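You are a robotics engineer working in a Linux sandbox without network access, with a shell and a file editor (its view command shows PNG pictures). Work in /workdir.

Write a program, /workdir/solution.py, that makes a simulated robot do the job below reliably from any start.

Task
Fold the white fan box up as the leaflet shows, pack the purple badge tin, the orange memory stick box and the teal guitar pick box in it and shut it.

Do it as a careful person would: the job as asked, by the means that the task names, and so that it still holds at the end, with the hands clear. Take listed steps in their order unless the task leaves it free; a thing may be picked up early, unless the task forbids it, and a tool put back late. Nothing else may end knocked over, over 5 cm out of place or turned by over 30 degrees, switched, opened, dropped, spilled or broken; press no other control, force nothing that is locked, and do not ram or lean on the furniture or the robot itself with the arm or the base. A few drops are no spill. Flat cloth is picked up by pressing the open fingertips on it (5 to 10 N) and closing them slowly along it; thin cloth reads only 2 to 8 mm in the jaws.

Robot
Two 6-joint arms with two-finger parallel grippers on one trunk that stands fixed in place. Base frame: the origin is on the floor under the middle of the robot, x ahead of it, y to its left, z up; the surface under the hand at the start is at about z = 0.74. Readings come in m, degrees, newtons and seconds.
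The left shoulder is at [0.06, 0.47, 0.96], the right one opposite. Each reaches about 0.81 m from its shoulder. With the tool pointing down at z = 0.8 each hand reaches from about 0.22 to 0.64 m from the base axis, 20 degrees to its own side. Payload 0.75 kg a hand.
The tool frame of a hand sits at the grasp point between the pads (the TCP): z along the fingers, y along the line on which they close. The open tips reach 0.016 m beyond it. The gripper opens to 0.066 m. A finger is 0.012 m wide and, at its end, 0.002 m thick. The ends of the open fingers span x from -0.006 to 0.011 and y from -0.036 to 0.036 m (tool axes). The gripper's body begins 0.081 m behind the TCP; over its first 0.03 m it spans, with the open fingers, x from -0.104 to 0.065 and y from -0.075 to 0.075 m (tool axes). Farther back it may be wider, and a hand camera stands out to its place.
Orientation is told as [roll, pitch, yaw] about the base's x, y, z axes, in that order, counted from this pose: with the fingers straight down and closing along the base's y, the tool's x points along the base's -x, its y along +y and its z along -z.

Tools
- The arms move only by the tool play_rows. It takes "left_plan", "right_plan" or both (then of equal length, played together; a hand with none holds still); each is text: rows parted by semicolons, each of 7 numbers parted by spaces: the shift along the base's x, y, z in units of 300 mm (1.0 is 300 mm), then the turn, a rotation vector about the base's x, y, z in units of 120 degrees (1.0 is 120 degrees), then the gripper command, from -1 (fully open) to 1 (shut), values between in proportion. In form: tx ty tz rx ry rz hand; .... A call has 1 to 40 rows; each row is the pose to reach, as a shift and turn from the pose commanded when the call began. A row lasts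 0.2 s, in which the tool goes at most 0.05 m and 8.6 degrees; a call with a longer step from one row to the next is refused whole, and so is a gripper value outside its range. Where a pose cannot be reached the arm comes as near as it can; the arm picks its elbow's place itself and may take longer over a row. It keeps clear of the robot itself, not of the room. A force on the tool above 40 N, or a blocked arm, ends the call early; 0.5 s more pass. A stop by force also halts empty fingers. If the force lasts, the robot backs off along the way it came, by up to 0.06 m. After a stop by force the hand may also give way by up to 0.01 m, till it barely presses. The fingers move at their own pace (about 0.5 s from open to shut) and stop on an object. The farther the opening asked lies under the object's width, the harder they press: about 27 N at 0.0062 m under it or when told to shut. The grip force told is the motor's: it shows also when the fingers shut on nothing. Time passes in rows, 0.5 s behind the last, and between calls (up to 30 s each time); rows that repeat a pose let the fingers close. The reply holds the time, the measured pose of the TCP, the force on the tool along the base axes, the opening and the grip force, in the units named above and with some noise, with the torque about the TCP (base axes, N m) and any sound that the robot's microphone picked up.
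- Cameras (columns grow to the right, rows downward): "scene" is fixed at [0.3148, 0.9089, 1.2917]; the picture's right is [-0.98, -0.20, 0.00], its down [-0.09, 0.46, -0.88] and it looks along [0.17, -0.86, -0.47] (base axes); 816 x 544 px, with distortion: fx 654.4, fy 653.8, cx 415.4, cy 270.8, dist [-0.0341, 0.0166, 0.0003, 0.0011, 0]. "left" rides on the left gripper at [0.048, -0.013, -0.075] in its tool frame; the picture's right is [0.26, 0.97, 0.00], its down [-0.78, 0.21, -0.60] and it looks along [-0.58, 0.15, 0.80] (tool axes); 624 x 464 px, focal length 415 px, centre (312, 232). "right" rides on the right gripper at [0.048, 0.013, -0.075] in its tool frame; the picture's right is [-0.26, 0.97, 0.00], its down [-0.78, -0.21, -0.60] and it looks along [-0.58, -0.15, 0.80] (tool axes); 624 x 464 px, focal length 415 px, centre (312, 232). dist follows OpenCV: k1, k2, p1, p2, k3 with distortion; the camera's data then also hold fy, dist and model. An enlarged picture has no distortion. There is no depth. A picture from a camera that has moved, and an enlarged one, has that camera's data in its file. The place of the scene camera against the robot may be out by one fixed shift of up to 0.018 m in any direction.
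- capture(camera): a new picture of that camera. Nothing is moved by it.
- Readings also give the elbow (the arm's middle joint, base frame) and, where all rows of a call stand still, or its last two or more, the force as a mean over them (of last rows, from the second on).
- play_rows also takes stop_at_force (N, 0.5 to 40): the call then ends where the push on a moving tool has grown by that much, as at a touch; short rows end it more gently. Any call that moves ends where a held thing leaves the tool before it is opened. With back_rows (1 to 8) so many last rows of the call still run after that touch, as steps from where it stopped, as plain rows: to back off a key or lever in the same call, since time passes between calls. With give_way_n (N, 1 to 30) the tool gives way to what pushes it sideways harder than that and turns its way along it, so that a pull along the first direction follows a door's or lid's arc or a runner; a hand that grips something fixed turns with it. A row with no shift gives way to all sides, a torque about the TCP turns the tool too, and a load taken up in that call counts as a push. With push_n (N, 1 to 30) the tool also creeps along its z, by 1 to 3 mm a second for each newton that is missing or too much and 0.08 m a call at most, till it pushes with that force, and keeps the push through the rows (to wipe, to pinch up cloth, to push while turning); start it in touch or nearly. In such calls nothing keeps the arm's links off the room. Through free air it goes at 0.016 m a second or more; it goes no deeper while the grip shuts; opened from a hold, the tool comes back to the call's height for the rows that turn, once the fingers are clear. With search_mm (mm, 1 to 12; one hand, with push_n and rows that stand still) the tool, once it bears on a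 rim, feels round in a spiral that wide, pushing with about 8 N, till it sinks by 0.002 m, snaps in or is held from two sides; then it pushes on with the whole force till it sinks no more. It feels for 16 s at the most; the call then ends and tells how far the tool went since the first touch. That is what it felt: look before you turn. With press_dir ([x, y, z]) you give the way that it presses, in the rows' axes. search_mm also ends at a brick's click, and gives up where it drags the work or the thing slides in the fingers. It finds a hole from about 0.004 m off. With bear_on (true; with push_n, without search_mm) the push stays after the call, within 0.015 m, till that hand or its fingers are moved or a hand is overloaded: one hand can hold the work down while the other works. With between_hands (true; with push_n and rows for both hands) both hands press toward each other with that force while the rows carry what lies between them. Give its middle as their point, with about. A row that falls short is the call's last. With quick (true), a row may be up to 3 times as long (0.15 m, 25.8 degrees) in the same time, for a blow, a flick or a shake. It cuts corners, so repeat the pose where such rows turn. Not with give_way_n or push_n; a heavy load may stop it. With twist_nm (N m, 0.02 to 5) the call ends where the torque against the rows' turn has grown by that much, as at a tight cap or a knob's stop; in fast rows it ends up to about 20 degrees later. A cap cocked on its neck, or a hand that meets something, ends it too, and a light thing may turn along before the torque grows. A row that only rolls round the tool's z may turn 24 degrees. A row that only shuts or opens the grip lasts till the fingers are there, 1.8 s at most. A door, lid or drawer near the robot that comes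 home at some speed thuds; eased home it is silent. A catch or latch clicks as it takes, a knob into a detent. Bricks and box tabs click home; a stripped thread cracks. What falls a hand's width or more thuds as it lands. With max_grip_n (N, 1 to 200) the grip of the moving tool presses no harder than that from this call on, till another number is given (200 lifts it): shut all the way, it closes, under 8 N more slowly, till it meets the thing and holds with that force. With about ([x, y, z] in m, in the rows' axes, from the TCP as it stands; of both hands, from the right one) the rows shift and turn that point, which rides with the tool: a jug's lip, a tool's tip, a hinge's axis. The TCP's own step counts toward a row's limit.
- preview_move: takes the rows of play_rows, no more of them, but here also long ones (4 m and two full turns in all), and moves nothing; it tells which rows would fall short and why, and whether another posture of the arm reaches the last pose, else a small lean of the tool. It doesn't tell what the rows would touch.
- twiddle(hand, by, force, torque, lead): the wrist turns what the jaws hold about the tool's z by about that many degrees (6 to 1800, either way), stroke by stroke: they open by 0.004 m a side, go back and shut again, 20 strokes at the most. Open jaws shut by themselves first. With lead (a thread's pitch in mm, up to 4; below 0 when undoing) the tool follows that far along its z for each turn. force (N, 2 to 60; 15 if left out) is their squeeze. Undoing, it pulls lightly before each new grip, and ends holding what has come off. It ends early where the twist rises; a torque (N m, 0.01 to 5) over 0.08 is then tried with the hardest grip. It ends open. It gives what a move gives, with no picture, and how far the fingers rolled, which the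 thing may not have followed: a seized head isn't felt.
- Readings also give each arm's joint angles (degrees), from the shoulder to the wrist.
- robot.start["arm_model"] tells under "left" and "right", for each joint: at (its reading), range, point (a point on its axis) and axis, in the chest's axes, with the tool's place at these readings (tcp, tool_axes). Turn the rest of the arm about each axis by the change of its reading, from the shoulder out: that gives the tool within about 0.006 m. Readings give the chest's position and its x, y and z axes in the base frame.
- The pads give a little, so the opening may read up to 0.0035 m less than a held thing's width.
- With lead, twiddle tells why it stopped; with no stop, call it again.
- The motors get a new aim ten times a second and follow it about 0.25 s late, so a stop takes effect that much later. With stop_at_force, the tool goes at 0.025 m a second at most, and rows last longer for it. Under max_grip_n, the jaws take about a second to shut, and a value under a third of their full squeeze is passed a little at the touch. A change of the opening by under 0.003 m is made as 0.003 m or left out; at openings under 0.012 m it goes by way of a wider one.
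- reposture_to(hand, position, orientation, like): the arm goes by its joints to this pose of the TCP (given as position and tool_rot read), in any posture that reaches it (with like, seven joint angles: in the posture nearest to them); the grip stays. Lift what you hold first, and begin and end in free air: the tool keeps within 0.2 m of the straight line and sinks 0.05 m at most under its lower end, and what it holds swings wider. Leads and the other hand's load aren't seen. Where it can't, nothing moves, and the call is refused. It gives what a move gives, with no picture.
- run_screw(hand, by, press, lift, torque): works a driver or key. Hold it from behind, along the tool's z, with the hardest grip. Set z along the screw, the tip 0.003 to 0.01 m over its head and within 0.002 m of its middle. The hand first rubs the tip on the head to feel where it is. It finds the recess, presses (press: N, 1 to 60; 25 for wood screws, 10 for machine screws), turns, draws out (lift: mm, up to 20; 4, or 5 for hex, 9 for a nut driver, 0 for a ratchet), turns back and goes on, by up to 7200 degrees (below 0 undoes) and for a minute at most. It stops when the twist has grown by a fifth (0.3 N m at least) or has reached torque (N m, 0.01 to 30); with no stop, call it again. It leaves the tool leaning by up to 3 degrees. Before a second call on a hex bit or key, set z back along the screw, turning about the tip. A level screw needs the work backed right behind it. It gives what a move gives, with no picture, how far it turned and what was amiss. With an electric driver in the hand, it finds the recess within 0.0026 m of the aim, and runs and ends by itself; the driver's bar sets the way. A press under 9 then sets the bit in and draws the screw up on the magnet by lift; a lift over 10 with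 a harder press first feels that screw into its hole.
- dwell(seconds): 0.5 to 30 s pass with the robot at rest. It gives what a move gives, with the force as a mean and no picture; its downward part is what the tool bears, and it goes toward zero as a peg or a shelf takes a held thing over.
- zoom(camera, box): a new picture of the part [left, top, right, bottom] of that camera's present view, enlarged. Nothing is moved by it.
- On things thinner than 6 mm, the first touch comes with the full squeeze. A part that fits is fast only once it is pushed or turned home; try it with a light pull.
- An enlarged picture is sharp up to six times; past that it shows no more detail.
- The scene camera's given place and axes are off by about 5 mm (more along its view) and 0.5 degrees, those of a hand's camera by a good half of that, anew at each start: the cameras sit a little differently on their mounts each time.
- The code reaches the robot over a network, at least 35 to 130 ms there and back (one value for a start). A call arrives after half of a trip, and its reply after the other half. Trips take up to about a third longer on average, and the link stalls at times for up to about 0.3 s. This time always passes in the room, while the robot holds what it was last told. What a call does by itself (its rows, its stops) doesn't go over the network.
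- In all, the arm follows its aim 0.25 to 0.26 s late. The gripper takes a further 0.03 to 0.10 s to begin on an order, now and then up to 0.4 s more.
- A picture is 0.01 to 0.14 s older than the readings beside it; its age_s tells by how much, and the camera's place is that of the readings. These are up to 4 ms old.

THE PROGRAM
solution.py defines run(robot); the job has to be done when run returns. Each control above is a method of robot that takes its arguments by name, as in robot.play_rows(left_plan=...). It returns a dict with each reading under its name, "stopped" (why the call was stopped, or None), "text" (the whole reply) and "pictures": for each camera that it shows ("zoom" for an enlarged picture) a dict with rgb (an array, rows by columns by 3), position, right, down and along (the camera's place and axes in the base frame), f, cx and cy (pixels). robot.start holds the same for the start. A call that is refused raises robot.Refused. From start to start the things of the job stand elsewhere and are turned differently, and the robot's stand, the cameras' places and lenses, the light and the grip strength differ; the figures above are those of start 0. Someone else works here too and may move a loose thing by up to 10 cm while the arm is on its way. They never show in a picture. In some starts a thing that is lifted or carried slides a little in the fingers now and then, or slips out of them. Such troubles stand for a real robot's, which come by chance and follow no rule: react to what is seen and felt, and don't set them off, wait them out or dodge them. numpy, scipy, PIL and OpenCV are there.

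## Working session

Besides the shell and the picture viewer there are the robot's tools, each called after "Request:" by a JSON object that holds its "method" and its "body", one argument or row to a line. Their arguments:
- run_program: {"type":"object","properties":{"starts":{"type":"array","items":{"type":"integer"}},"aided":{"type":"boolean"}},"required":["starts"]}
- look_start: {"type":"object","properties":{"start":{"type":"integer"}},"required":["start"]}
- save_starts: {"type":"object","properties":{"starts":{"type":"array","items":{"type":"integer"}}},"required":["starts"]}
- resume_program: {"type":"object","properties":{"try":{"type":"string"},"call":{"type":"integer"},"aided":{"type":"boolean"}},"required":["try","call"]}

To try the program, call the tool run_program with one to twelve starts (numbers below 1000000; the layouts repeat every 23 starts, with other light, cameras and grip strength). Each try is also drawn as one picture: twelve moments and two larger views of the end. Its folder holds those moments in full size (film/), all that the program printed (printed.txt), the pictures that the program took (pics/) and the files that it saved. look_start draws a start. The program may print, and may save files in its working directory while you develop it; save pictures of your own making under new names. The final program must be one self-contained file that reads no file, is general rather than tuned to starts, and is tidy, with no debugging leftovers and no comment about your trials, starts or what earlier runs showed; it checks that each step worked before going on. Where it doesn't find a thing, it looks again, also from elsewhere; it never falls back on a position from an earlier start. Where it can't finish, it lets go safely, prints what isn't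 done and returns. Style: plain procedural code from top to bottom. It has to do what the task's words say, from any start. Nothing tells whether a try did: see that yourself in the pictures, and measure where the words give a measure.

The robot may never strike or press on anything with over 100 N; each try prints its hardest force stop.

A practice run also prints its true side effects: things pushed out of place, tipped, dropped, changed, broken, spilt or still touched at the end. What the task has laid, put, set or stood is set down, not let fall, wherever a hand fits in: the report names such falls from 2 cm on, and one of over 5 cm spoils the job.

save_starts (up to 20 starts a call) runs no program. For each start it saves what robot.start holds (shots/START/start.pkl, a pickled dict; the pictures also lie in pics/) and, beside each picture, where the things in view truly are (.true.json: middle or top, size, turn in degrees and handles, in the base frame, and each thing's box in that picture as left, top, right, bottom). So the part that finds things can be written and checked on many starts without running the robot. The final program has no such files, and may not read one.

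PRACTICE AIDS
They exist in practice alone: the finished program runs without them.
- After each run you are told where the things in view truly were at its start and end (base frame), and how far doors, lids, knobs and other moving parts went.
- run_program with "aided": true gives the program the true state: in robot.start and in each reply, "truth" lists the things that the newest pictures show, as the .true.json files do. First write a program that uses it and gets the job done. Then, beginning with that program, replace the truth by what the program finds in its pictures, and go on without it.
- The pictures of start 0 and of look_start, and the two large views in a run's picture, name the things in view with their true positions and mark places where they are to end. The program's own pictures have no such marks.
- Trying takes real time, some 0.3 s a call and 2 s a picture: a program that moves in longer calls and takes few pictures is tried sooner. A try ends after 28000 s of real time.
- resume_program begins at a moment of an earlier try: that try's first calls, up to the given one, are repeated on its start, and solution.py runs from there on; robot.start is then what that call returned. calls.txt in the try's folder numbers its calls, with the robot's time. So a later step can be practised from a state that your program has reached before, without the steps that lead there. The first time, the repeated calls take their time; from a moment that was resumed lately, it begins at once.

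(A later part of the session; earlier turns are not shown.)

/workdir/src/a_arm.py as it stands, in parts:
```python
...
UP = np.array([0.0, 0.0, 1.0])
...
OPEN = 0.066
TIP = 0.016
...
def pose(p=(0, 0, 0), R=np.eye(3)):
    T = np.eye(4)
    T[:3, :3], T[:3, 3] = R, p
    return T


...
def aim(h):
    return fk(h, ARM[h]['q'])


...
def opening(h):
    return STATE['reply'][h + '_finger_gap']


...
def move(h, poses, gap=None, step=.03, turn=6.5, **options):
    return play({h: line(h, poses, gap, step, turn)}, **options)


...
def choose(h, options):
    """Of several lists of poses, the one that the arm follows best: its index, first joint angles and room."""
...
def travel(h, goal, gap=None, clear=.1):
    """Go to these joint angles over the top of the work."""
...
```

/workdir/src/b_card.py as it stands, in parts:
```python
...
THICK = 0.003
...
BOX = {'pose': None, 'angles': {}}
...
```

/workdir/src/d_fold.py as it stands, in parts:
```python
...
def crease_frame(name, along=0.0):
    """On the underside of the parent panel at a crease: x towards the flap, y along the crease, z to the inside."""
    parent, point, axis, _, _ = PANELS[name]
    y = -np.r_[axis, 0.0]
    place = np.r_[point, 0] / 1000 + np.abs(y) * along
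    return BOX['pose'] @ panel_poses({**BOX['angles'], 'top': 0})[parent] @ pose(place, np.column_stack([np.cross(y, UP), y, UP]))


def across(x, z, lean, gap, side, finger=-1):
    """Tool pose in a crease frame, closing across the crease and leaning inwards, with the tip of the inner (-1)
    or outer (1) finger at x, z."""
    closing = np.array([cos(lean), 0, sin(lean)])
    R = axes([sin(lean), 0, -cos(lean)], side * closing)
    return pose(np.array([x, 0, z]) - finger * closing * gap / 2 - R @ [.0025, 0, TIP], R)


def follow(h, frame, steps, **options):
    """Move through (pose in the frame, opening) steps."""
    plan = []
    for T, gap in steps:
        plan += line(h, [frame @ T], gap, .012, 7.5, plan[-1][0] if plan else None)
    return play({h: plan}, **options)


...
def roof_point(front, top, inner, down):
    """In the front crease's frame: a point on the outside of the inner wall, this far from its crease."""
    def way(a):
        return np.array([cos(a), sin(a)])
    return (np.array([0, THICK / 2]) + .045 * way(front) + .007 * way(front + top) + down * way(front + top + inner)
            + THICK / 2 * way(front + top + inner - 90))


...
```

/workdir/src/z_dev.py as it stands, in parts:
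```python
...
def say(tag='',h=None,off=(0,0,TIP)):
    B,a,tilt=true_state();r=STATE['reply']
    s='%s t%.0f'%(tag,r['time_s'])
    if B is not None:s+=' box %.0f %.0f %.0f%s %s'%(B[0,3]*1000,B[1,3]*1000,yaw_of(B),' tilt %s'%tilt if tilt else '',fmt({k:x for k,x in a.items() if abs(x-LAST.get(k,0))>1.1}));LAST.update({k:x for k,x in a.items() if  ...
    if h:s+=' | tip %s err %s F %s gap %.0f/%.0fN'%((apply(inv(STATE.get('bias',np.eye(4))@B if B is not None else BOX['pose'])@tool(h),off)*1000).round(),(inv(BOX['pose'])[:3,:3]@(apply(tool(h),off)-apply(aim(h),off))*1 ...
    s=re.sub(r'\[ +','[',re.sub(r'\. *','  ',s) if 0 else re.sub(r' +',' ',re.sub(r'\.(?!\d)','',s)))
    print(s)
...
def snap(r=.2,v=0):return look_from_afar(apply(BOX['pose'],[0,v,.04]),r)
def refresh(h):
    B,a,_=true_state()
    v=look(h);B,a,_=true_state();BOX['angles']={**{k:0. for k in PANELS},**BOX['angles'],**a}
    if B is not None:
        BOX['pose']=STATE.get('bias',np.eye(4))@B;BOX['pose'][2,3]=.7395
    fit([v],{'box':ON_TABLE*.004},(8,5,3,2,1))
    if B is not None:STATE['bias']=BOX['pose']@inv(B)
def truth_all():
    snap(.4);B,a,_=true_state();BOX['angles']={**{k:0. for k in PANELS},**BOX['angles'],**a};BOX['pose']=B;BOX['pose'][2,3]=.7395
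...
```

```bash
cd /workdir && cat src/d_fold.py
```

```text
# ---------------------------------------------------------------- folding

EDGES = {'sideL': ('sideL', -131.7, 0), 'sideR': ('sideR', 131.7, 0), 'wingL': ('wingL', -119.2, 0), 'wingR': ('wingR', 119.2, 0),
         'inner': ('inner', 0, -164.3), 'front': ('top', 0, -121), 'tuck': ('tuck', 0, 278.7)}


def crease_frame(name, along=0.0):
    """On the underside of the parent panel at a crease: x towards the flap, y along the crease, z to the inside."""
    parent, point, axis, _, _ = PANELS[name]
    y = -np.r_[axis, 0.0]
    place = np.r_[point, 0] / 1000 + np.abs(y) * along
    return BOX['pose'] @ panel_poses({**BOX['angles'], 'top': 0})[parent] @ pose(place, np.column_stack([np.cross(y, UP), y, UP]))


def across(x, z, lean, gap, side, finger=-1):
    """Tool pose in a crease frame, closing across the crease and leaning inwards, with the tip of the inner (-1)
    or outer (1) finger at x, z."""
    closing = np.array([cos(lean), 0, sin(lean)])
    R = axes([sin(lean), 0, -cos(lean)], side * closing)
    return pose(np.array([x, 0, z]) - finger * closing * gap / 2 - R @ [.0025, 0, TIP], R)


def follow(h, frame, steps, **options):
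    """Move through (pose in the frame, opening) steps."""
    plan = []
    for T, gap in steps:
        plan += line(h, [frame @ T], gap, .012, 7.5, plan[-1][0] if plan else None)
    return play({h: plan}, **options)


def flap_gap(angle, length, anchor, lean):
    """Opening at which the outer finger touches a flap at this angle while the inner tip stands on its anchor."""
    turn = angle - lean
    to_hinge = np.array([anchor, -THICK / 2])
    if turn > 90:
        return (THICK / 2 + to_hinge @ [sin(angle), -cos(angle)]) / sin(turn)
    edge = to_hinge + length * np.array([cos(angle), sin(angle)]) + THICK / 2 * np.array([sin(angle), -cos(angle)])
    return edge @ [cos(lean), sin(lean)] - .09 * max(edge @ [-sin(lean), cos(lean)], 0)


def pinch_plan(start, goal, length, anchor, most):
    """A list of (flap angle, lean, opening) for a pinch whose inner tip stands this far from the crease."""
    first = -2.5 if start < 8 else 0
    angles = np.linspace(start, goal, int((goal - start) / 4) + 2)
    leans = np.linspace(first, most, 200)
    steps, lean = [], first
    for a in angles:
        # The edge keeps its place on the pad while it is lifted by friction; later it slides on the leaning finger.
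        up_pad = length * sin(a - leans) - anchor * sin(leans)
        held = length * sin(start - first) - anchor * sin(first)
        lean = max(lean, leans[np.abs(up_pad - held).argmin()] if a < 90 else 0, most * np.clip((a - 70) / 45, -1, 1))
        if lean >= most and a - lean < 47 and steps and steps[-1][1] >= most:
            break
        gap = flap_gap(a, length, anchor, lean)
        if a - lean > 90 and (anchor * cos(lean) < length * cos(180 - a + lean) + .002 or anchor * sin(lean) / sin(a - lean) < .016):
            break
        steps.append((a, lean, gap))
    return [s for i, s in enumerate(steps) if s[0] < 30 or (len(steps) - i) % 2]


def flap(name):
    """How steep and how long a flap is, from its crease to the edge that the outer finger takes."""
    panel, u, v = EDGES[name]
    edge = apply(inv(crease_frame(name)) @ BOX['pose'] @ panel_poses(BOX['angles'])[panel], [u / 1000, v / 1000, THICK / 2])
    return np.degrees(np.arctan2(edge[2] - THICK / 2, edge[0])), np.hypot(edge[2] - THICK / 2, edge[0])


def pinch_entry(name):
    """For a flap as it stands: its angle and length, the inner tip's distance from the crease, how much farther out the hand
    has to come down, and from which height."""
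    start, length = flap(name)
    anchor = min(OPEN - .006 - length * cos(start), length - .003)
    if name != 'front':
        return start, length, anchor, .003, .02 + length * sin(start)
    x, z = roof_point(*(BOX['angles'][k] for k in ('front', 'top', 'inner')), .0433)
    return start, length, anchor, max(x + .009 - OPEN + anchor, .005), z + .02


def pinch(h, name, goal, along=0.0, most=38):
    """One fingertip holds the card down beside the crease, the other lifts the flap and bends it towards this angle."""
    start, length, anchor, wide, height = pinch_entry(name)
    steps = pinch_plan(start, goal, length, anchor, most)
    first, (_, lean, last) = steps[0][1], steps[-1]
    frame = crease_frame(name, along)
    i, q, room = choose(h, [[frame @ across(wide - anchor, z, a, g, side) for z, a, g in ((height, first, OPEN), (0, first, OPEN), (0, lean, last))]
                            for side in (1, -1)])
    side = (1, -1)[i]
    travel(h, q, OPEN)
    refresh(h)
    start, length, anchor, wide, height = pinch_entry(name)
    steps = pinch_plan(start, goal, length, anchor, most)
    first, low = steps[0][1], .011 + max(wide - anchor, 0) * np.tan(np.radians(min(start, 45)))
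    follow(h, crease_frame(name, along), [(across(wide - anchor, z, first, OPEN, side), OPEN) for z in (height - .01, low)]
           + [(across(-anchor, .01, first, OPEN, side), OPEN)])
    refresh(h)
    frame = crease_frame(name, along)
    tip = lambda: (0, -side * opening(h) / 2, TIP)  # DEV
    push = -(15 if start < 15 else 12) * UP - 3 * frame[:3, 0]
    follow(h, frame, [(across(-anchor, z, first - .5, OPEN, side), OPEN) for z in (.008, .004, THICK, THICK)], push=-8 * UP)
    deep = .011 if start < 50 else .006
    follow(h, frame, [(across(-anchor, THICK, first, steps[0][2], side), steps[0][2] - deep)] * 5,
           max_grip_n=10 if start < 50 else 30, push=push)
    felt = opening(h), STATE['reply'][h + '_grip_force']  # DEV
    if start < 50 and abs(opening(h) - steps[0][2]) < .007:
        anchor += opening(h) + .001 - steps[0][2]
        steps = pinch_plan(start, goal, length, anchor, most)
    way = [(across(-anchor, THICK, lean, gap, side), gap - np.interp(lean, (10, 35), (deep, .007 if start < 8 else .0045)))
           for a, lean, gap in steps]
    done = follow(h, frame, way[1:] + way[-1:], push=push)
    say('%s %.0f>%.0f rm%.0f an%.0f (%.0f/%.0f)' % (SHORT[name], start, steps[-1][0], room, anchor * 1000, felt[0] * 1000, felt[1]), h, tip())  # DEV
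    here = inv(frame) @ tool(h)
    lean, x = np.degrees(np.arcsin(here[0, 2])), apply(here, [0, -side * opening(h) / 2, TIP])[0]
    _, eased, gap = next(s for s in steps if s[0] > .6 * (steps[-1][0] - 12) - 8 or s is steps[-1])
    eased, gap = min(eased, lean), max(gap + .002, opening(h))
    way = [(lean + (eased - lean) * t, opening(h) + (gap - opening(h)) * t) for t in np.r_[0, 0, np.linspace(0, 1, 8)]]
    follow(h, frame, [(across(x, THICK, a, g, side), g) for a, g in way], push=-5 * UP * done)
    if name == 'front':
        follow(h, frame, [(across(x + dx, z, a, OPEN, side), OPEN) for dx, z, a in ((0, THICK, eased), (0, .014, 0), (.012, .02, 0), (.012, .085, 0))])
    else:
        move(h, [aim(h)] * 2 + [aim(h) @ pose([0, 0, -.012]), aim(h) @ pose([0, 0, -.06])], min(opening(h) + .008, OPEN))


def slide(h, goal):
    """Press the open fingertips on the box's floor and draw it to this pose."""
    start = BOX['pose']

    def at(t, spin, z=THICK):
        return between(start, goal, t) @ pose([0, 0, z + TIP], rot(UP, spin) @ DOWN)
    spins = range(0, 360, 90)
    i, q, room = choose(h, [[at(0, s, .06), at(0, s), at(.5, s), at(1, s)] for s in spins])
    travel(h, q, OPEN)
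    move(h, [at(0, spins[i], .01), at(0, spins[i])], step=.015)
    move(h, [at(t, spins[i]) for t in (0, 0, 0, .5, 1)], step=.015, turn=5, push=-8 * UP + 3 * unit(goal[:3, 3] - start[:3, 3]))
    say('slid', h)  # DEV
    move(h, [at(1, spins[i])] * 2 + [at(1, spins[i], .07)])
    BOX['pose'] = goal


def carry(h, goal):
    """Take the box by a side wall and slide it to this pose."""
    start = BOX['pose']
    grips = [pose([s * .0865, 0, .018 + TIP], rot(UP, spin) @ DOWN) for s in (-1, 1) for spin in (90, -90)]
    i, q, room = choose(h, [[lifted(start @ G, .05)] + [between(start, goal, t) @ G for t in np.linspace(0, 1, 5)] for G in grips])
    travel(h, q, .04)
    refresh(h)
    start, G = BOX['pose'], grips[i]
    out = pose([np.sign(G[0, 3]) * .006, 0, 0])
    move(h, [start @ out @ G], step=.015)
    move(h, [start @ G] * 3, 0, max_grip_n=25)
    say('gripped room %.0f' % room, h)  # DEV
    move(h, [between(start, goal, t) @ G for t in np.linspace(0, 1, 5)[1:]], step=.015, turn=5)
    move(h, [goal @ out @ G] * 2, .035)
    move(h, [lifted(aim(h), .06)])
    BOX['pose'] = goal
    say('carried', h)  # DEV


def reaching(h, point, tilt, spin):
    """Tool pose with the fingertips at a point, tilted so that they point away from the shoulder."""
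    out = point - apply(ARM[h]['chest'], ARM[h]['point'][1])
    R = rot(UP, np.degrees(np.arctan2(out[1], out[0]))) @ rot([0, 1, 0], -tilt) @ rot(UP, spin) @ DOWN
    return pose(point - R @ [.0025, 0, TIP], R)


def hold(h, u, v, tilt, spin=0, newtons=10):
    """Press the card on the table with the fingertips, and keep pressing."""
    T = reaching(h, apply(BOX['pose'], [u, v, THICK]), tilt, spin)
    _, q, room = choose(h, [[lifted(T, .04), T]])
    travel(h, q, .03)
    move(h, [lifted(T, .008), T], step=.01)
    move(h, [T] * 4, push=-newtons * UP)
    say('hold room %.0f' % room, h)  # DEV


def let_go(h):
    move(h, [aim(h)] * 2 + [lifted(aim(h), .05)])


def fold_ear(h, name, goal):
    """Take an ear between the fingers and turn it about its crease."""
    parent, point, _, outline, _ = PANELS[name]
    right, back = np.sign(outline[0][0]), np.sign(point[1])

    def at(angle, side, up=0.0):
        ear = BOX['pose'] @ panel_poses({**BOX['angles'], parent: 86, name: angle})[name]
        R = axes([-right, 0, 0], [0, 0, side])
        return ear @ pose(np.array([right * (.114 + up), point[1] / 1000 + back * .036, THICK / 2]) - R @ [.0025, 0, TIP], R)
    start = BOX['angles'][name]
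    angles = np.linspace(start, goal, int((goal - start) / 10) + 2)
    i, q, room = choose(h, [[at(start, side, .04)] + [at(a, side) for a in angles] for side in (1, -1)])
    side = (1, -1)[i]
    travel(h, q, .03, .06)
    refresh(h)
    move(h, [at(start, side)], step=.012)
    move(h, [at(start, side)] * 3, 0, max_grip_n=200)

    move(h, [at(a, side) for a in angles] + [at(goal, side)], turn=8)

    rest = .6 * (goal - 12)
    move(h, [at(a, side) for a in np.linspace(goal, rest, 6)], turn=8)
    move(h, [at(rest, side)] * 2 + [at(rest, side, .04)], .016)


def roof_point(front, top, inner, down):
    """In the front crease's frame: a point on the outside of the inner wall, this far from its crease."""
    def way(a):
        return np.array([cos(a), sin(a)])
    return (np.array([0, THICK / 2]) + .045 * way(front) + .007 * way(front + top) + down * way(front + top + inner)
            + THICK / 2 * way(front + top + inner - 90))


def roll_plan():
    """Three lists of (inner tip's x, z, lean, opening) in the front crease's frame. The inner fingertip pushes the wall up by
    the inner wall's root; then, with the outer finger backing the wall, it presses the wall's top flat and slides down inside."""
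    rest = np.array([BOX['angles'][k] for k in ('front', 'top', 'inner')])
    upright = np.array([89, rest[1] + 3, rest[2] + 3])
    tips = [roof_point(*(rest + (upright - rest) * [t, t ** .3, t ** .3]), .006) for t in np.linspace(0, 1, 8)]

    def backed(x, z, lean):
        return x, z, lean, (THICK / 2 - x) / cos(lean)
    raising = [(x, z, -40, .021) for x, z in [tips[0] + [.012, .008]] + tips]
    pressing = [(-.008, .0555, -40, .021), (-.0095, .0535, -40, .021), (-.011, .051, -40, .02)]
    pressing += [backed(*s) for s in ((-.012, .048, -40), (-.012, .045, -38), (-.012, .042, -35))]
    rolling = [backed(*s) for s in np.linspace((-.015, .037, -30), (-.023, .021, 5), 6)]
    return raising, pressing, rolling


def roll_front(h):
    raising, pressing, rolling = roll_plan()
    x, z, lean, gap = raising[0]
    frame = crease_frame('front')
    i, q, room = choose(h, [[frame @ across(x + .015, z + .04, lean, gap, side)]
                            + [frame @ across(*s, side) for s in (raising + pressing + rolling)[::2]] for side in (1, -1)])
    side = (1, -1)[i]
    travel(h, q, gap)
    refresh(h)
    frame = crease_frame('front')
    tip = lambda: (0, -side * opening(h) / 2, TIP)  # DEV
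    raising, pressing, rolling = ([(across(*s, side), s[3]) for s in steps] for steps in roll_plan())
    follow(h, frame, raising[:1], max_grip_n=200)
    follow(h, frame, raising[1:], push=-2 * frame[:3, 0])
    snap(.1, -.05); say('up', h, tip())  # DEV
    for k in range(0, 6, 2):
        follow(h, frame, pressing[k:k + 2], push=-2 * frame[:3, 0] - 8 * UP)
        snap(.1, -.05); say('press', h, tip())  # DEV
    follow(h, frame, rolling, push=-2 * frame[:3, 0])
    snap(.1, -.05); say('roll', h, tip())  # DEV
    follow(h, frame, [(across(.003, .02, 5, max(gap, .01), side, 1), gap) for gap in np.r_[np.linspace(.022, .006, 8), 0, 0]])
    snap(.1, -.05); say('shut', h, tip())  # DEV
    follow(h, frame, [(across(-.0085, .019, lean, .011, side), 0) for lean in (8, 11, 14, 17, 17)], push=-5 * UP)
    snap(.1, -.05); say('twist', h, tip())  # DEV
    follow(h, frame, [(across(-.0085 - (gap - .012) / 2, z, lean, gap, side), gap) for z, lean, gap in
                      ((.019, 17, .016), (.019, 12, .022), (.02, 0, .04), (.02, 0, .06), (.09, 0, .06))])
    snap(.1, -.05); say('open', h, tip())  # DEV


def press_home(h):
    """Press on the top of the rolled wall, so that its tabs sink into their slots."""
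    def at(z, spin):
        return BOX['pose'] @ pose([0, -.064, z + TIP], rot(UP, spin) @ DOWN) @ pose([-.0025, 0, 0])
    i, q, room = choose(h, [[at(.08, spin), at(.045, spin)] for spin in (90, -90)])
    travel(h, q, OPEN, .07)
    refresh(h)
    move(h, [at(z, (90, -90)[i]) for z in (.056, .052, .05)], step=.012)
    for p in (5, 10, 14):  # DEV
        move(h, [at(.048, (90, -90)[i])] * 4, push=-p * UP)
        snap(.1, -.05); say('home', h)  # DEV
    let_go(h)
```

```bash
cd /workdir && cat src/z_dev.py dev/build.py dev/e14.py dev/e13.py dev/e12.py dev/e9.py dev/e5.py
```

```text
import pickle,re
np.set_printoptions(precision=2,suppress=True,linewidth=200)
VIEWS=[];LOG=[];LAST={}
def save_log():pickle.dump((LOG,ARM),open('log.pkl','wb'))
NAMES={'left side':'sideL','right side':'sideR','left front ear':'front_earL','right front ear':'front_earR','left back ear':'back_earL','right back ear':'back_earR','front wall':'front','wall top':'top','inner wall':'inner','back wall':'back','lid':'lid','left lid wing':'wingL','right lid wing':'wingR'}
SHORT={'sideL':'sL','sideR':'sR','front_earL':'feL','front_earR':'feR','back_earL':'beL','back_earR':'beR','front':'F','top':'T','inner':'I','back':'B','lid':'Lid','wingL':'wL','wingR':'wR','tuck':'tk'}
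def true_state(tr=None):
    tr=tr or STATE['reply'].get('truth') or [];B=None;a={};tilt=0
    for t in tr:
        if t['name']=='white fan box':B=pose(t['centre'][:2]+[t['centre'][2]-.0015],rot(UP,t['yaw']));tilt=t['tilt']
        elif 'now' in t and t['name'].startswith('white fan box'):a[NAMES.get(t['name'][14:],'tuck')]=t['now']
    return B,a,tilt
def fmt(a):return ' '.join('%s=%.0f'%(SHORT[k],a[k]) for k in SHORT if k in a)
def yaw_of(B):return np.degrees(np.arctan2(B[1,0],B[0,0]))
def say(tag='',h=None,off=(0,0,TIP)):
    B,a,tilt=true_state();r=STATE['reply']
    s='%s t%.0f'%(tag,r['time_s'])
    if B is not None:s+=' box %.0f %.0f %.0f%s %s'%(B[0,3]*1000,B[1,3]*1000,yaw_of(B),' tilt %s'%tilt if tilt else '',fmt({k:x for k,x in a.items() if abs(x-LAST.get(k,0))>1.1}));LAST.update({k:x for k,x in a.items() if abs(x-LAST.get(k,0))>1.1})
    if h:s+=' | tip %s err %s F %s gap %.0f/%.0fN'%((apply(inv(STATE.get('bias',np.eye(4))@B if B is not None else BOX['pose'])@tool(h),off)*1000).round(),(inv(BOX['pose'])[:3,:3]@(apply(tool(h),off)-apply(aim(h),off))*1000).round(),(BOX['pose'][:3,:3].T@force(h)).round(0),opening(h)*1000,r[h+'_grip_force'])
    s=re.sub(r'\[ +','[',re.sub(r'\. *','  ',s) if 0 else re.sub(r' +',' ',re.sub(r'\.(?!\d)','',s)))
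    print(s)
def ncall():return STATE['robot']._n-1+STATE.get('n0',0)
def save(name='state'):
    STATE['nsaved']=ncall()
    pickle.dump((ARM,BOX,SEEN,{k:v for k,v in STATE.items() if k not in('robot','reply')}),open(name+'.pkl','wb'))
    print('SAVED',name,'call',ncall())
def save_views():
    pickle.dump(([({k:v for k,v in w.items() if k!='channels'}|{'hidden':w['hidden'].astype('u1')},a,b,t) for w,a,b,t in VIEWS],ARM,SEEN,BOX),open('views.pkl','wb'))
def load(robot,blob):
    import base64,zlib
    a,b,s,st=pickle.loads(zlib.decompress(base64.b64decode(blob)))
    for h in HANDS:ARM[h].update(a[h])
    for h in HANDS:ARM[h].setdefault('push',np.zeros(3))
    BOX.update(b);SEEN.update(s);STATE.update(st);STATE.update(robot=robot,reply=robot.start,n0=st.get('nsaved',38))
def overlay(view,name=None):
    C=inv(BOX['pose'])@view_pose(view);im=view['rgb'][...,::-1].copy();im[view['hidden']>0]//=2
    sm,n,kind=visible_edges(view,C,BOX['angles'],SAMPLES);px,_=project(view,C,model_points(sm,BOX['angles']))
    for p,k in zip(px,kind):cv2.circle(im,tuple((p*16).astype(int)),18,(0,0,255) if k else (255,255,0),-1,cv2.LINE_AA,4)
    if name:cv2.imwrite('o_%03d_%s.png'%(ncall(),name),im)
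    return im
def snap(r=.2,v=0):return look_from_afar(apply(BOX['pose'],[0,v,.04]),r)
def refresh(h):
    B,a,_=true_state()
    v=look(h);B,a,_=true_state();BOX['angles']={**{k:0. for k in PANELS},**BOX['angles'],**a}
    if B is not None:
        BOX['pose']=STATE.get('bias',np.eye(4))@B;BOX['pose'][2,3]=.7395
    fit([v],{'box':ON_TABLE*.004},(8,5,3,2,1))
    if B is not None:STATE['bias']=BOX['pose']@inv(B)
def truth_all():
    snap(.4);B,a,_=true_state();BOX['angles']={**{k:0. for k in PANELS},**BOX['angles'],**a};BOX['pose']=B;BOX['pose'][2,3]=.7395
def place(x,y,yaw):return pose([x,y,.7395],rot(UP,yaw))
def run(robot):
    if BLOB:load(robot,BLOB)
    try:main(robot)
    finally:save();save_views()

def body_gap(ql,qr,gl=.03,gr=.03):
    from scipy.spatial import cKDTree
    def cloud(h,q,g):
        out=[];rng=np.random.default_rng(0)
        for b in arm_bodies(h,q,g):
            i=rng.integers(0,len(b),(600,3));w=rng.dirichlet([.4]*3,600);out.append(np.vstack([b,(b[i]*w[...,None]).sum(1)]))
        return np.vstack(out)
    return cKDTree(cloud('left',ql,gl)).query(cloud('right',qr,gr))[0].min()

def rewind(n,hs=('left',)):
    STATE['n0']=n
    for h in hs:ARM[h].update(q=joints(h),sent=read_pose(h),lost=True,push=np.zeros(3),gap=opening(h))
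import sys,glob,base64,zlib
# build.py experiment.py [state.pkl]
s=''.join(open(f).read() for f in sorted(glob.glob('/workdir/src/*.py')))
if len(sys.argv)>2:s+='\nBLOB=%r\n'%base64.b64encode(zlib.compress(open(glob.glob(sys.argv[2])[0],'rb').read()))
else:s+='\nBLOB=None\n'
s+=open(sys.argv[1]).read()
compile(s,'solution.py','exec');open('/workdir/solution.py','w').write(s)
def main(robot):
    h='left';truth_all()
    roll_front(h);truth_all();save('s1')
    if BOX['angles']['front']>85:press_home(h)
    truth_all();say('now')
def keep():
    if ARM['right'].get('lost'):let_go('right');hold('right',0,.255,35,90)
def main(robot):
    h='left';truth_all()
    for i in range(3):
        if BOX['angles']['front']>33:break
        pinch(h,'front',76);truth_all()
    keep();say('now');save('s0')
    roll_front(h);truth_all();say('now')
def keep():
    if ARM['right'].get('lost'):let_go('right');hold('right',0,.255,35,90)
def main(robot):
    h='left';rewind(220);BOX['angles'].update(top=0,inner=0,front=0);truth_all()
    for i in range(6):
        if BOX['angles']['top']+BOX['angles']['inner']>52:break
        pinch(h,'inner',106,most=40);truth_all()
    say('  rest');save('s0')
    for i in range(5):
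        if BOX['angles']['front']>40:break
        pinch(h,'front',95);truth_all()
    keep();say('now');save('s1')
    roll_front(h);truth_all();say('now')
def main(robot):
    h='left';truth_all()
    for n in ('sideL','sideR'):
      for i in range(6):
        if BOX['angles'][n]>85:break
        pinch(h,n,165,most=42 if BOX['angles'][n]>50 else 38);truth_all()
    say('now')
def run(robot):
    set_up(robot);BOX['pose']=true_state()[0]
    STATE['scene']={k:(np.zeros(v.shape,'u1') if k=='rgb' else v) for k,v in robot.start['pictures']['scene'].items()}
    for h in HANDS:resync(h);say('resync',h)
    park={h:postures(h,pose([.3,s*.35,1.05],DOWN))[0] for h,s in (('left',1),('right',-1))}
    play({h:swing(h,park[h]) for h in HANDS})
    for h in HANDS:
        v=calibrate(h);overlay(v[-1],h);play({h:swing(h,park[h])})
    v=snap(.3,.05);print(fit([v],{'scene':[.012]*3+[.01]*3},(25,18,12,8,5,3,2,1.5,1))['share'],SEEN['scene']*1000);overlay(v,'scene')
    say('cal');print(BOX['pose'][:3,3]*1000,yaw_of(BOX['pose']));save();save_views()
    h='left'
    for u,v in ((0,0),(-.05,.15)):
        R=BOX['pose'][:3,:3]@axes(-UP,[-1,0,0])
        P=lambda z:pose(apply(BOX['pose'],[u,v,z+TIP]),R)
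        move(h,[P(.05)],0)
        for z in (.015,.008,.006,.005,.004,.003,.002,.001,0,.003,.005,.01):
            move(h,[P(z)],step=.01);say('z%.0f'%(z*1000),h)
            if z>.007:settle(h);say('  settled',h)
```

View /workdir/dev/leaf.png

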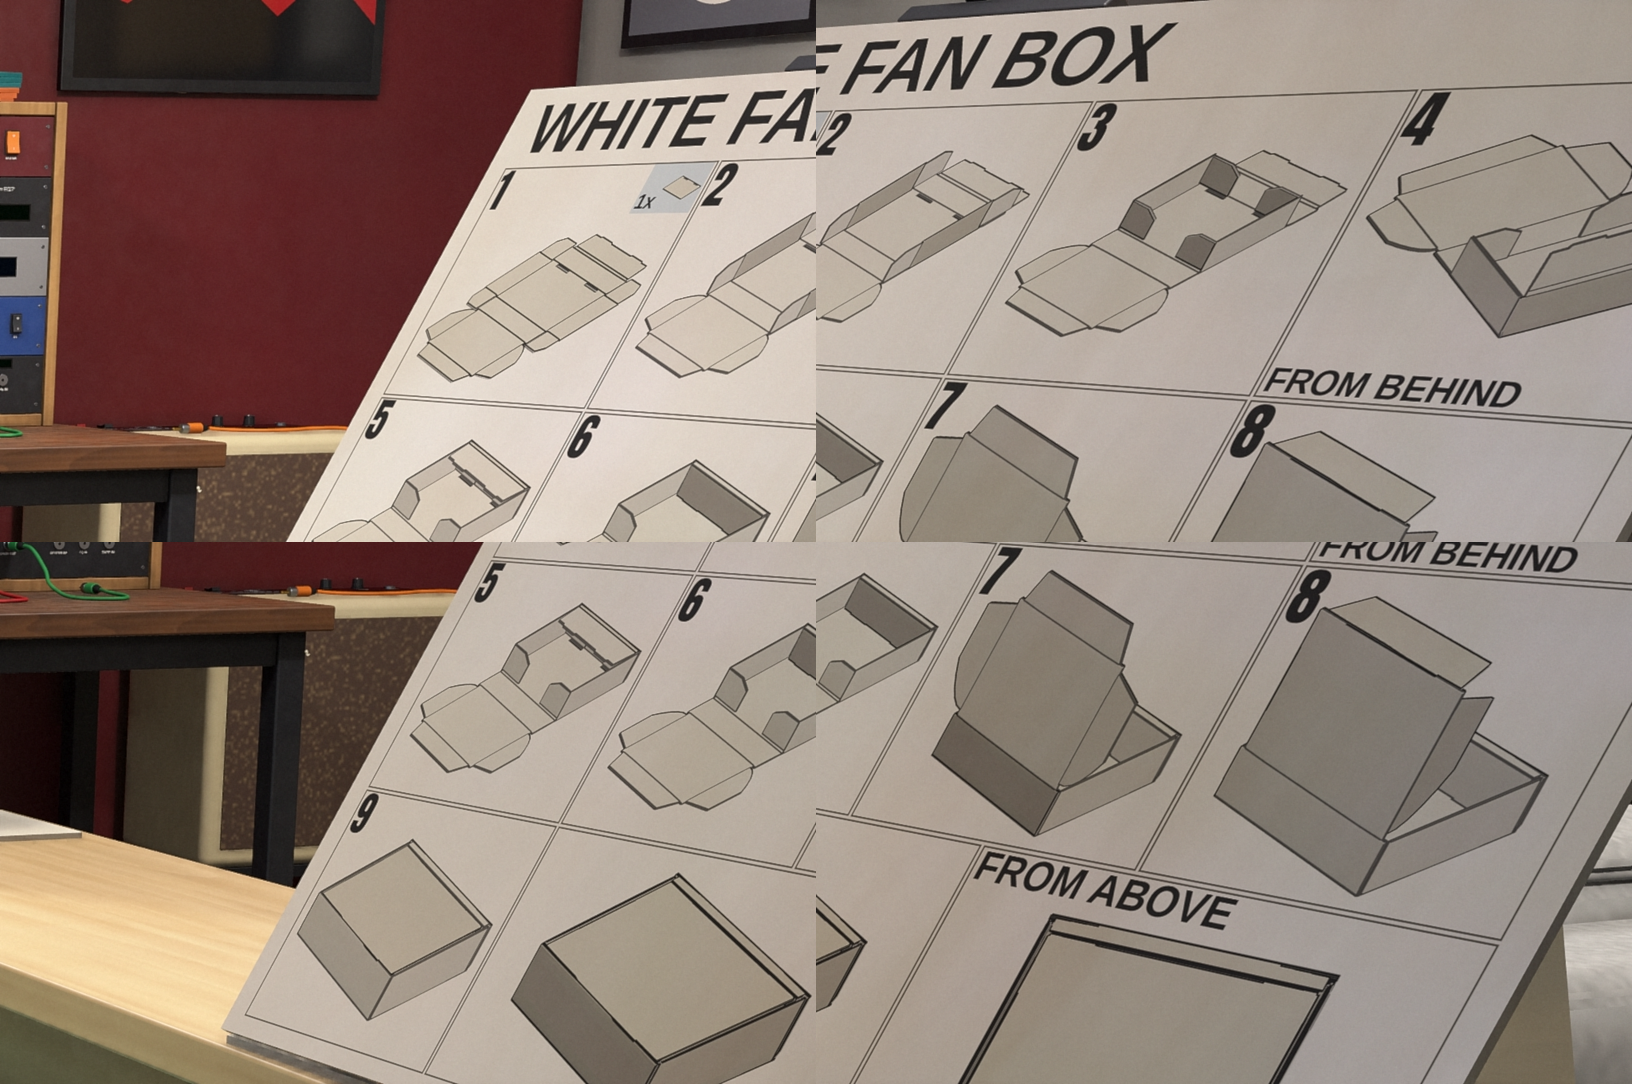

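```bash
cd /workdir && ls runs | tail -12; ls runs/048_start19 runs/048_start19/pics | head -60; cat runs/048_start19/printed.txt; cat runs/050_start19/printed.txt; cat runs/044_start19/printed.txt; cat dev/mont.py
```

```text
039_start19
040_start19
041_start19
042_start19
043_start19
044_start19
045_start19
046_start19
047_start19
048_start19
049_start19
050_start19
runs/048_start19:
calls.txt
film
film.png
pics
printed.txt
solution.py
state.pkl
views.pkl

runs/048_start19/pics:
378_zoom.json
378_zoom.png
379_zoom.json
379_zoom.png
381_zoom.json
381_zoom.png
383_zoom.json
383_zoom.png
385_zoom.json
385_zoom.png
387_zoom.json
387_zoom.png
389_zoom.json
389_zoom.png
391_zoom.json
391_zoom.png
393_zoom.json
393_zoom.png
395_zoom.json
395_zoom.png
    {'front': 90.5, 'top': 69.3, 'inner': 110.7}
down t492 box 405 390 172 tilt 1 sL=88 sR=88 feL=90 feR=90 F=91 T=74 I=106 | tip [-2 -61 19] err [-0 -1 0] F [-1 -1 7] gap 10/33N
    {'front': 90.6, 'top': 73.8, 'inner': 106.5}
down t494 box 405 390 172 tilt 2 T=76 I=104 | tip [-2 -60 19] err [0 -1 2] F [6 -1 9] gap 11/33N
    {'front': 90.6, 'top': 76.0, 'inner': 104.4}
down t495 box 405 390 172 T=72 I=108 | tip [-2 -60 18] err [0 0 -0] F [-2 -0 6] gap 9/34N
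    {'front': 90.5, 'top': 71.9, 'inner': 108.3}
down t496 box 405 390 172 | tip [-2 -61 17] err [-0 -0 3] F [6 -1 32] gap 9/33N
    {'front': 90.5, 'top': 72.1, 'inner': 108.1}
down t497 box 405 390 172 T=73 I=107 | tip [-2 -61 17] err [-0 -0 5] F [9 -0 36] gap 9/33N
    {'front': 90.5, 'top': 73.1, 'inner': 107.1}
open t498 box 405 388 172 I=106 | tip [-0 -60 18] err [1 -1 -1] F [1 0 -5] gap 12/0N
open t500 box 405 388 172 | tip [-1 -55 18] err [0 -0 -1] F [-6 -0 -4] gap 20/0N
open t501 box 405 388 172 | tip [-1 -35 18] err [0 -0 -1] F [-1 -1 -5] gap 60/0N
SAVED state call 340
up t468 box 404 388 172 sL=82 sR=84 feL=90 feR=90 F=90 T=13 I=44 | tip [-1 -63 58] err [1 1 0] F [-7 -7 -3] gap 21/0N
press t469 box 404 388 172 feL=93 feR=93 F=91 T=24 I=68 | tip [-1 -58 54] err [1 1 -1] F [-2 -4 13] gap 22/4N
press t471 box 404 388 172 feR=97 T=32 I=78 | tip [-1 -57 51] err [1 -1 1] F [1 -5 22] gap 19/6N
press t472 box 404 388 172 T=34 | tip [-2 -56 50] err [0 -0 7] F [3 -4 21] gap 19/5N
roll t474 box 404 388 172 sL=85 sR=85 feL=91 feR=91 beL=83 I=109 | tip [-8 -48 31] err [-5 -1 9] F [4 -3 27] gap 23/26N
shut t478 box 404 388 172 sL=88 sR=88 feL=90 feR=90 T=57 I=122 | tip [-5 -62 21] err [-2 1 1] F [-2 1 2] gap 8/28N
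twist t479 box 404 388 172 T=60 I=120 | tip [-5 -62 19] err [-3 -2 -1] F [4 -3 11] gap 13/33N
open t482 box 404 388 172 sL=85 feL=84 feR=85 F=52 T=29 I=68 | tip [-1 -35 88] err [1 1 -2] F [1 0 -5] gap 60/0N
SAVED s1 call 305
now t482 box 404 388 172 
SAVED state call 306
F 2>49 rm25 an8 (58/9) t424 box 404 388 172 sL=85 sR=86 feL=83 feR=84 F=46 T=23 I=62 | tip [-2 -65 4] err [1 -3 -0] F [8 -5 28] gap 54/8N
F 22>72 rm25 an13 (59/10) t440 box 404 388 172 sR=85 feL=86 feR=86 F=68 T=17 I=46 | tip [0 -59 4] err [3 -2 0] F [13 -5 31] gap 51/8N
F 34>76 rm25 an17 (49/2) t455 box 404 388 172 sL=82 feL=88 feR=88 F=80 T=12 I=43 | tip [-1 -56 4] err [2 -1 -2] F [11 -4 25] gap 42/0N
now t461 box 404 388 172 feL=83 feR=84 F=40
SAVED s0 call 284
up t467 box 404 388 172 F=58 | tip [-2 -97 48] err [1 0 -1] F [-6 -6 -3] gap 17/0N
up t468 box 404 388 172 tilt 1 sR=84 feL=87 feR=87 F=76 | tip [-1 -80 54] err [2 -1 -1] F [-5 -6 -3] gap 17/0N
up t470 box 404 388 172 tilt 1 feL=98 feR=101 F=92 T=15 | tip [-1 -64 56] err [2 -8 1] F [-6 -9 -2] gap 17/0N
SAVED s1 call 293
press t471 box 404 388 172 sL=81 feL=104 feR=108 T=22 I=45 | tip [-2 -63 55] err [1 -7 1] F [6 -5 16] gap 18/3N
press t472 box 404 388 172 feL=108 feR=116 F=93 T=38 I=53 | tip [-2 -60 53] err [1 -5 5] F [10 -5 29] gap 19/7N
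ENDED stopped in row 2 (left hand): the force on the tool passed its limit a
press t474 box 404 388 172 feL=94 feR=93 F=90 T=40 | tip [-2 -60 52] err [0 0 0] F [1 -1 5] gap 21/2N
roll t475 box 407 388 171 sL=82 feL=96 feR=97 T=43 I=59 | tip [-1 -58 51] err [-2 -4 13] F [6 -6 29] gap 19/7N
ENDED stopped in row 2 (left hand): the force on the tool passed its limit a
roll t477 box 407 388 171 feL=94 feR=93 T=36 I=58 | tip [-1 -59 53] err [0 0 0] F [6 2 8] gap 15/1N
roll t479 box 408 387 171 sL=89 sR=89 feL=90 feR=90 F=88 T=85 I=79 | tip [-2 -58 33] err [-5 -0 4] F [-4 -2 12] gap 13/9N
roll t480 box 408 387 171 | tip [-3 -58 31] err [-5 2 7] F [-2 -1 17] gap 13/33N
shut t481 box 408 387 171 | tip [-3 -58 31] err [-5 2 7] F [1 -1 16] gap 13/33N
SAVED s2 call 309
open t482 box 408 390 172 T=84 | tip [-2 -52 20] err [-3 1 1] F [-1 -1 6] gap 18/3N
open t484 box 408 390 172 sL=86 sR=87 feL=84 feR=85 F=54 T=47 I=44 | tip [-1 -34 20] err [-3 -1 1] F [-5 1 -5] gap 60/0N
now t484 box 408 390 172 
SAVED state call 314
import cv2,numpy as np,glob,sys,os
# usage: mont.py run pattern cols width [first:last:step]
run=sorted(glob.glob('/workdir/runs/%03d_*'%int(sys.argv[1])))[0]
fs=sorted(glob.glob(run+'/'+sys.argv[2]));cols=int(sys.argv[3]);w=int(sys.argv[4])
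if len(sys.argv)>5:
    a=sys.argv[5]
    fs=fs[slice(*[int(x) if x else None for x in a.split(':')])] if ':' in a else [fs[int(i)] for i in a.split(',')]
ims=[]
for f in fs:
    im=cv2.imread(f);im=(255*(im/255.)**.8).astype('u1');im=cv2.resize(im,(w,int(w*im.shape[0]/im.shape[1])),interpolation=cv2.INTER_AREA)
    cv2.putText(im,os.path.basename(f)[:-4],(4,14),0,.5,(0,255,255),1);ims.append(im)
h=max(i.shape[0] for i in ims);ims=[np.pad(i,((0,h-i.shape[0]),(0,0),(0,0))) for i in ims]
while len(ims)%cols:ims.append(ims[0]*0)
cv2.imwrite('/workdir/dev/v.png',np.vstack([np.hstack(ims[i:i+cols]) for i in range(0,len(ims),cols)]));print(len(fs))
```

```bash
cd /workdir && cat >> src/d_fold.py <<'EOF'



def bend_strip(h, anchor=.003):
    """Crease the narrow strip between front wall and inner wall: one fingertip stands in its crease, the other turns it up."""
    reach, height = roof_point(0, BOX['angles']['top'], BOX['angles']['inner'], .0433) - [.045, 0]
    wide = min(reach + anchor + .012, OPEN)
    frame = crease_frame('top')
    i, q, room = choose(h, [[frame @ across(-anchor, z, lean, gap, side) for z, lean, gap in ((height + .015, 0, wide), (0, 0, wide), (0, 45, .003))]
                            for side in (1, -1)])
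    side = (1, -1)[i]
    tip = lambda: (0, -side * opening(h) / 2, TIP)  # DEV
    travel(h, q, wide)
    refresh(h)
    follow(h, crease_frame('top'), [(across(-anchor - .002, .01, 0, wide, side), wide)])
    refresh(h)
    frame = crease_frame('top')
    push = -14 * UP
    follow(h, frame, [(across(-anchor, z, 0, wide, side), wide) for z in (.008, .004, THICK, THICK)], push=-8 * UP)
    say('down rm%.0f' % room, h, tip())  # DEV
    follow(h, frame, [(across(-anchor, THICK, 0, gap, side), gap - .003) for gap in np.r_[np.linspace(wide, .012, 12), .012]], push=push, max_grip_n=18)
    snap(.06, -.11); say('shut', h, tip())  # DEV
    for leans in ((0, 5, 10), (15, 20), (25, 30), (35, 40), (45, 45)):
        follow(h, frame, [(across(-anchor, THICK, lean, np.interp(lean, (0, 45), (.011, .005)), side), 0) for lean in leans], push=push,
               max_grip_n=18 if leans[0] < 20 else 200)
        snap(.06, -.11); say('lean %d' % leans[-1], h, tip())  # DEV
    follow(h, frame, [(across(-anchor - .001, THICK, lean, gap, side), gap) for lean, gap in ((45, .008), (38, .012), (30, .014), (20, .016), (10, .02), (5, .02))], push=-4 * UP)
    say('eased', h, tip())  # DEV
    move(h, [aim(h)] * 2 + [aim(h) @ pose([0, 0, -.07])])
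EOF
cat > dev/e15.py <<'EOF'
def main(robot):
    h='left';truth_all();say('start')
    bend_strip(h);truth_all();say('rest')
EOF
python3 dev/build.py dev/e15.py 'runs/038_*/s0.pkl'
```

```text
(no output)
```

Request:
{"method": "resume_program", "body": {
  "try": "runs/038_start19",
  "call": 253,
  "aided": true
}}

```text
start 19: the program ran to its end; ended at 433 s after 21 calls; force stops 0; side effects: fan box inner is still touched; fan box flap is still touched; picture: runs/051_start19/film.png
truly, at the start (base frame, m): white fan box middle [0.355, 0.093, 0.741], turned -80.0 degrees; purple badge tin middle [0.318, -0.175, 0.758], turned -101.0 degrees; white fan box inside top [0.357, 0.094, 0.743], turned -80.0 degrees; orange memory stick box middle [0.382, -0.223, 0.757], turned -120.0 degrees; teal guitar pick box middle [0.46, -0.239, 0.757], turned -104.0 degrees; white fan box front wall middle [0.265, 0.078, 0.741], turned to -0.0 degrees (shut 90.0, open 0.0); white fan box left side middle [0.337, 0.201, 0.741], turned to 0.0 degrees (shut 90.0, open 0.0); white fan box back wall middle [0.446, 0.109, 0.741], turned to -0.0 degrees (shut 90.0, open 0.0); white fan box wall top middle [0.239, 0.074, 0.741], turned to -0.0 degrees (shut 90.0, open 0.0); white fan box left front ear middle [0.244, 0.185, 0.741], turned to -0.0 degrees (shut 90.0, open 0.0); white fan box right side middle [0.373, -0.014, 0.741], turned to 0.0 degrees (shut 90.0, open 0.0); white fan box inner wall middle [0.214, 0.069, 0.741], turned to -0.0 degrees (shut 90.0, open 0.0); white fan box left back ear middle [0.427, 0.216, 0.741], turned to 0.0 degrees (shut 90.0, open 0.0); brown goods board middle [0.386, -0.214, 0.744], turned -113.0 degrees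; white fan box right front ear middle [0.28, -0.03, 0.741], turned to -0.0 degrees (shut 90.0, open 0.0); white fan box right back ear middle [0.463, 0.001, 0.741], turned to 0.0 degrees (shut 90.0, open 0.0)
truly, at the end (base frame, m): white fan box middle [0.404, 0.387, 0.761], turned 172.0 degrees; purple badge tin middle [0.318, -0.175, 0.758], turned -101.0 degrees; white fan box inside top [0.404, 0.386, 0.762], turned 172.0 degrees; orange memory stick box middle [0.382, -0.223, 0.757], turned -120.0 degrees; teal guitar pick box middle [0.46, -0.239, 0.757], turned -104.0 degrees; white fan box inner wall middle [0.421, 0.506, 0.806], turned to 49.1 degrees (shut 90.0, open 0.0); white fan box lid flap middle [0.367, 0.131, 0.741], turned to 2.0 degrees (shut 90.0, open 0.0); white fan box wall top middle [0.42, 0.502, 0.781], turned to 26.6 degrees (shut 90.0, open 0.0); white fan box front wall middle [0.417, 0.477, 0.775], turned to 2.0 degrees (shut 90.0, open 0.0); white fan box left front ear middle [0.473, 0.443, 0.796], turned to 83.0 degrees (shut 90.0, open 0.0); white fan box right front ear middle [0.354, 0.46, 0.795], turned to 83.8 degrees (shut 90.0, open 0.0); white fan box lid middle [0.379, 0.212, 0.744], turned to 3.3 degrees (shut 90.0, open 0.0); white fan box right lid wing middle [0.281, 0.223, 0.744], turned to 0.1 degrees (shut 90.0, open 0.0); white fan box left lid wing middle [0.476, 0.195, 0.744], turned to 0.1 degrees (shut 90.0, open 0.0); white fan box left side middle [0.491, 0.372, 0.783], turned to 84.6 degrees (shut 90.0, open 0.0); white fan box right side middle [0.317, 0.396, 0.783], turned to 86.5 degrees (shut 90.0, open 0.0)
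truly, parts that move: white fan box front wall turns from 90 (shut) to 0 (open) degrees: -0 at the start, -0.1 to 2 on the way, 2 at the end; white fan box left side turns from 90 (shut) to 0 (open) degrees: 0 at the start, 0 to 84.6 on the way, 84.6 at the end; white fan box back wall turns from 90 (shut) to 0 (open) degrees: -0 at the start, -0 to -0 on the way, -0 at the end; white fan box wall top turns from 90 (shut) to 0 (open) degrees: -0 at the start, -0 to 54.7 on the way, 26.6 at the end; white fan box left front ear turns from 90 (shut) to 0 (open) degrees: -0 at the start, -0 to 83 on the way, 83 at the end; white fan box right side turns from 90 (shut) to 0 (open) degrees: 0 at the start, 0 to 86.5 on the way, 86.5 at the end; white fan box inner wall turns from 90 (shut) to 0 (open) degrees: -0 at the start, -0 to 84.6 on the way, 49.1 at the end; white fan box left back ear turns from 90 (shut) to 0 (open) degrees: 0 at the start, 0 to 0 on the way, 0 at the end
start t414 box 404 388 172 sL=85 sR=86 feL=83 feR=84 T=12 I=43
down rm25 t418 box 404 388 172 | tip [1 -110 2] err [3 1 -1] F [7 2 20] gap 48/1N
shut t422 box 404 388 172 T=19 I=68 | tip [1 -112 2] err [3 -1 -1] F [-5 -4 12] gap 12/6N
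lean 10 t424 box 404 388 172 T=29 I=74 | tip [0 -117 2] err [3 -4 -1] F [2 -3 18] gap 6/17N
lean 20 t425 box 404 388 172 T=33 I=79 | tip [0 -117 3] err [3 -5 -1] F [1 -3 24] gap 6/17N
lean 30 t426 box 404 388 172 T=41 I=83 | tip [0 -117 3] err [3 -5 -1] F [8 -4 23] gap 5/33N
lean 40 t427 box 404 388 172 T=51 | tip [0 -116 3] err [3 -5 -0] F [10 -3 28] gap 5/33N
lean 45 t428 box 404 388 172 T=55 I=85 | tip [-0 -116 3] err [2 -5 -0] F [8 -3 29] gap 5/33N
eased t431 box 404 388 172 T=27 I=49 | tip [-0 -114 2] err [2 -4 -1] F [9 -0 14] gap 20/0N
rest t433 box 404 387 172 tilt 9 F=2 Lid=3 tk=2
SAVED state call 274
```

```bash
cd /workdir && python3 dev/mont.py 51 'pics/*zoom*.png' 4 480
```

```text
9
```

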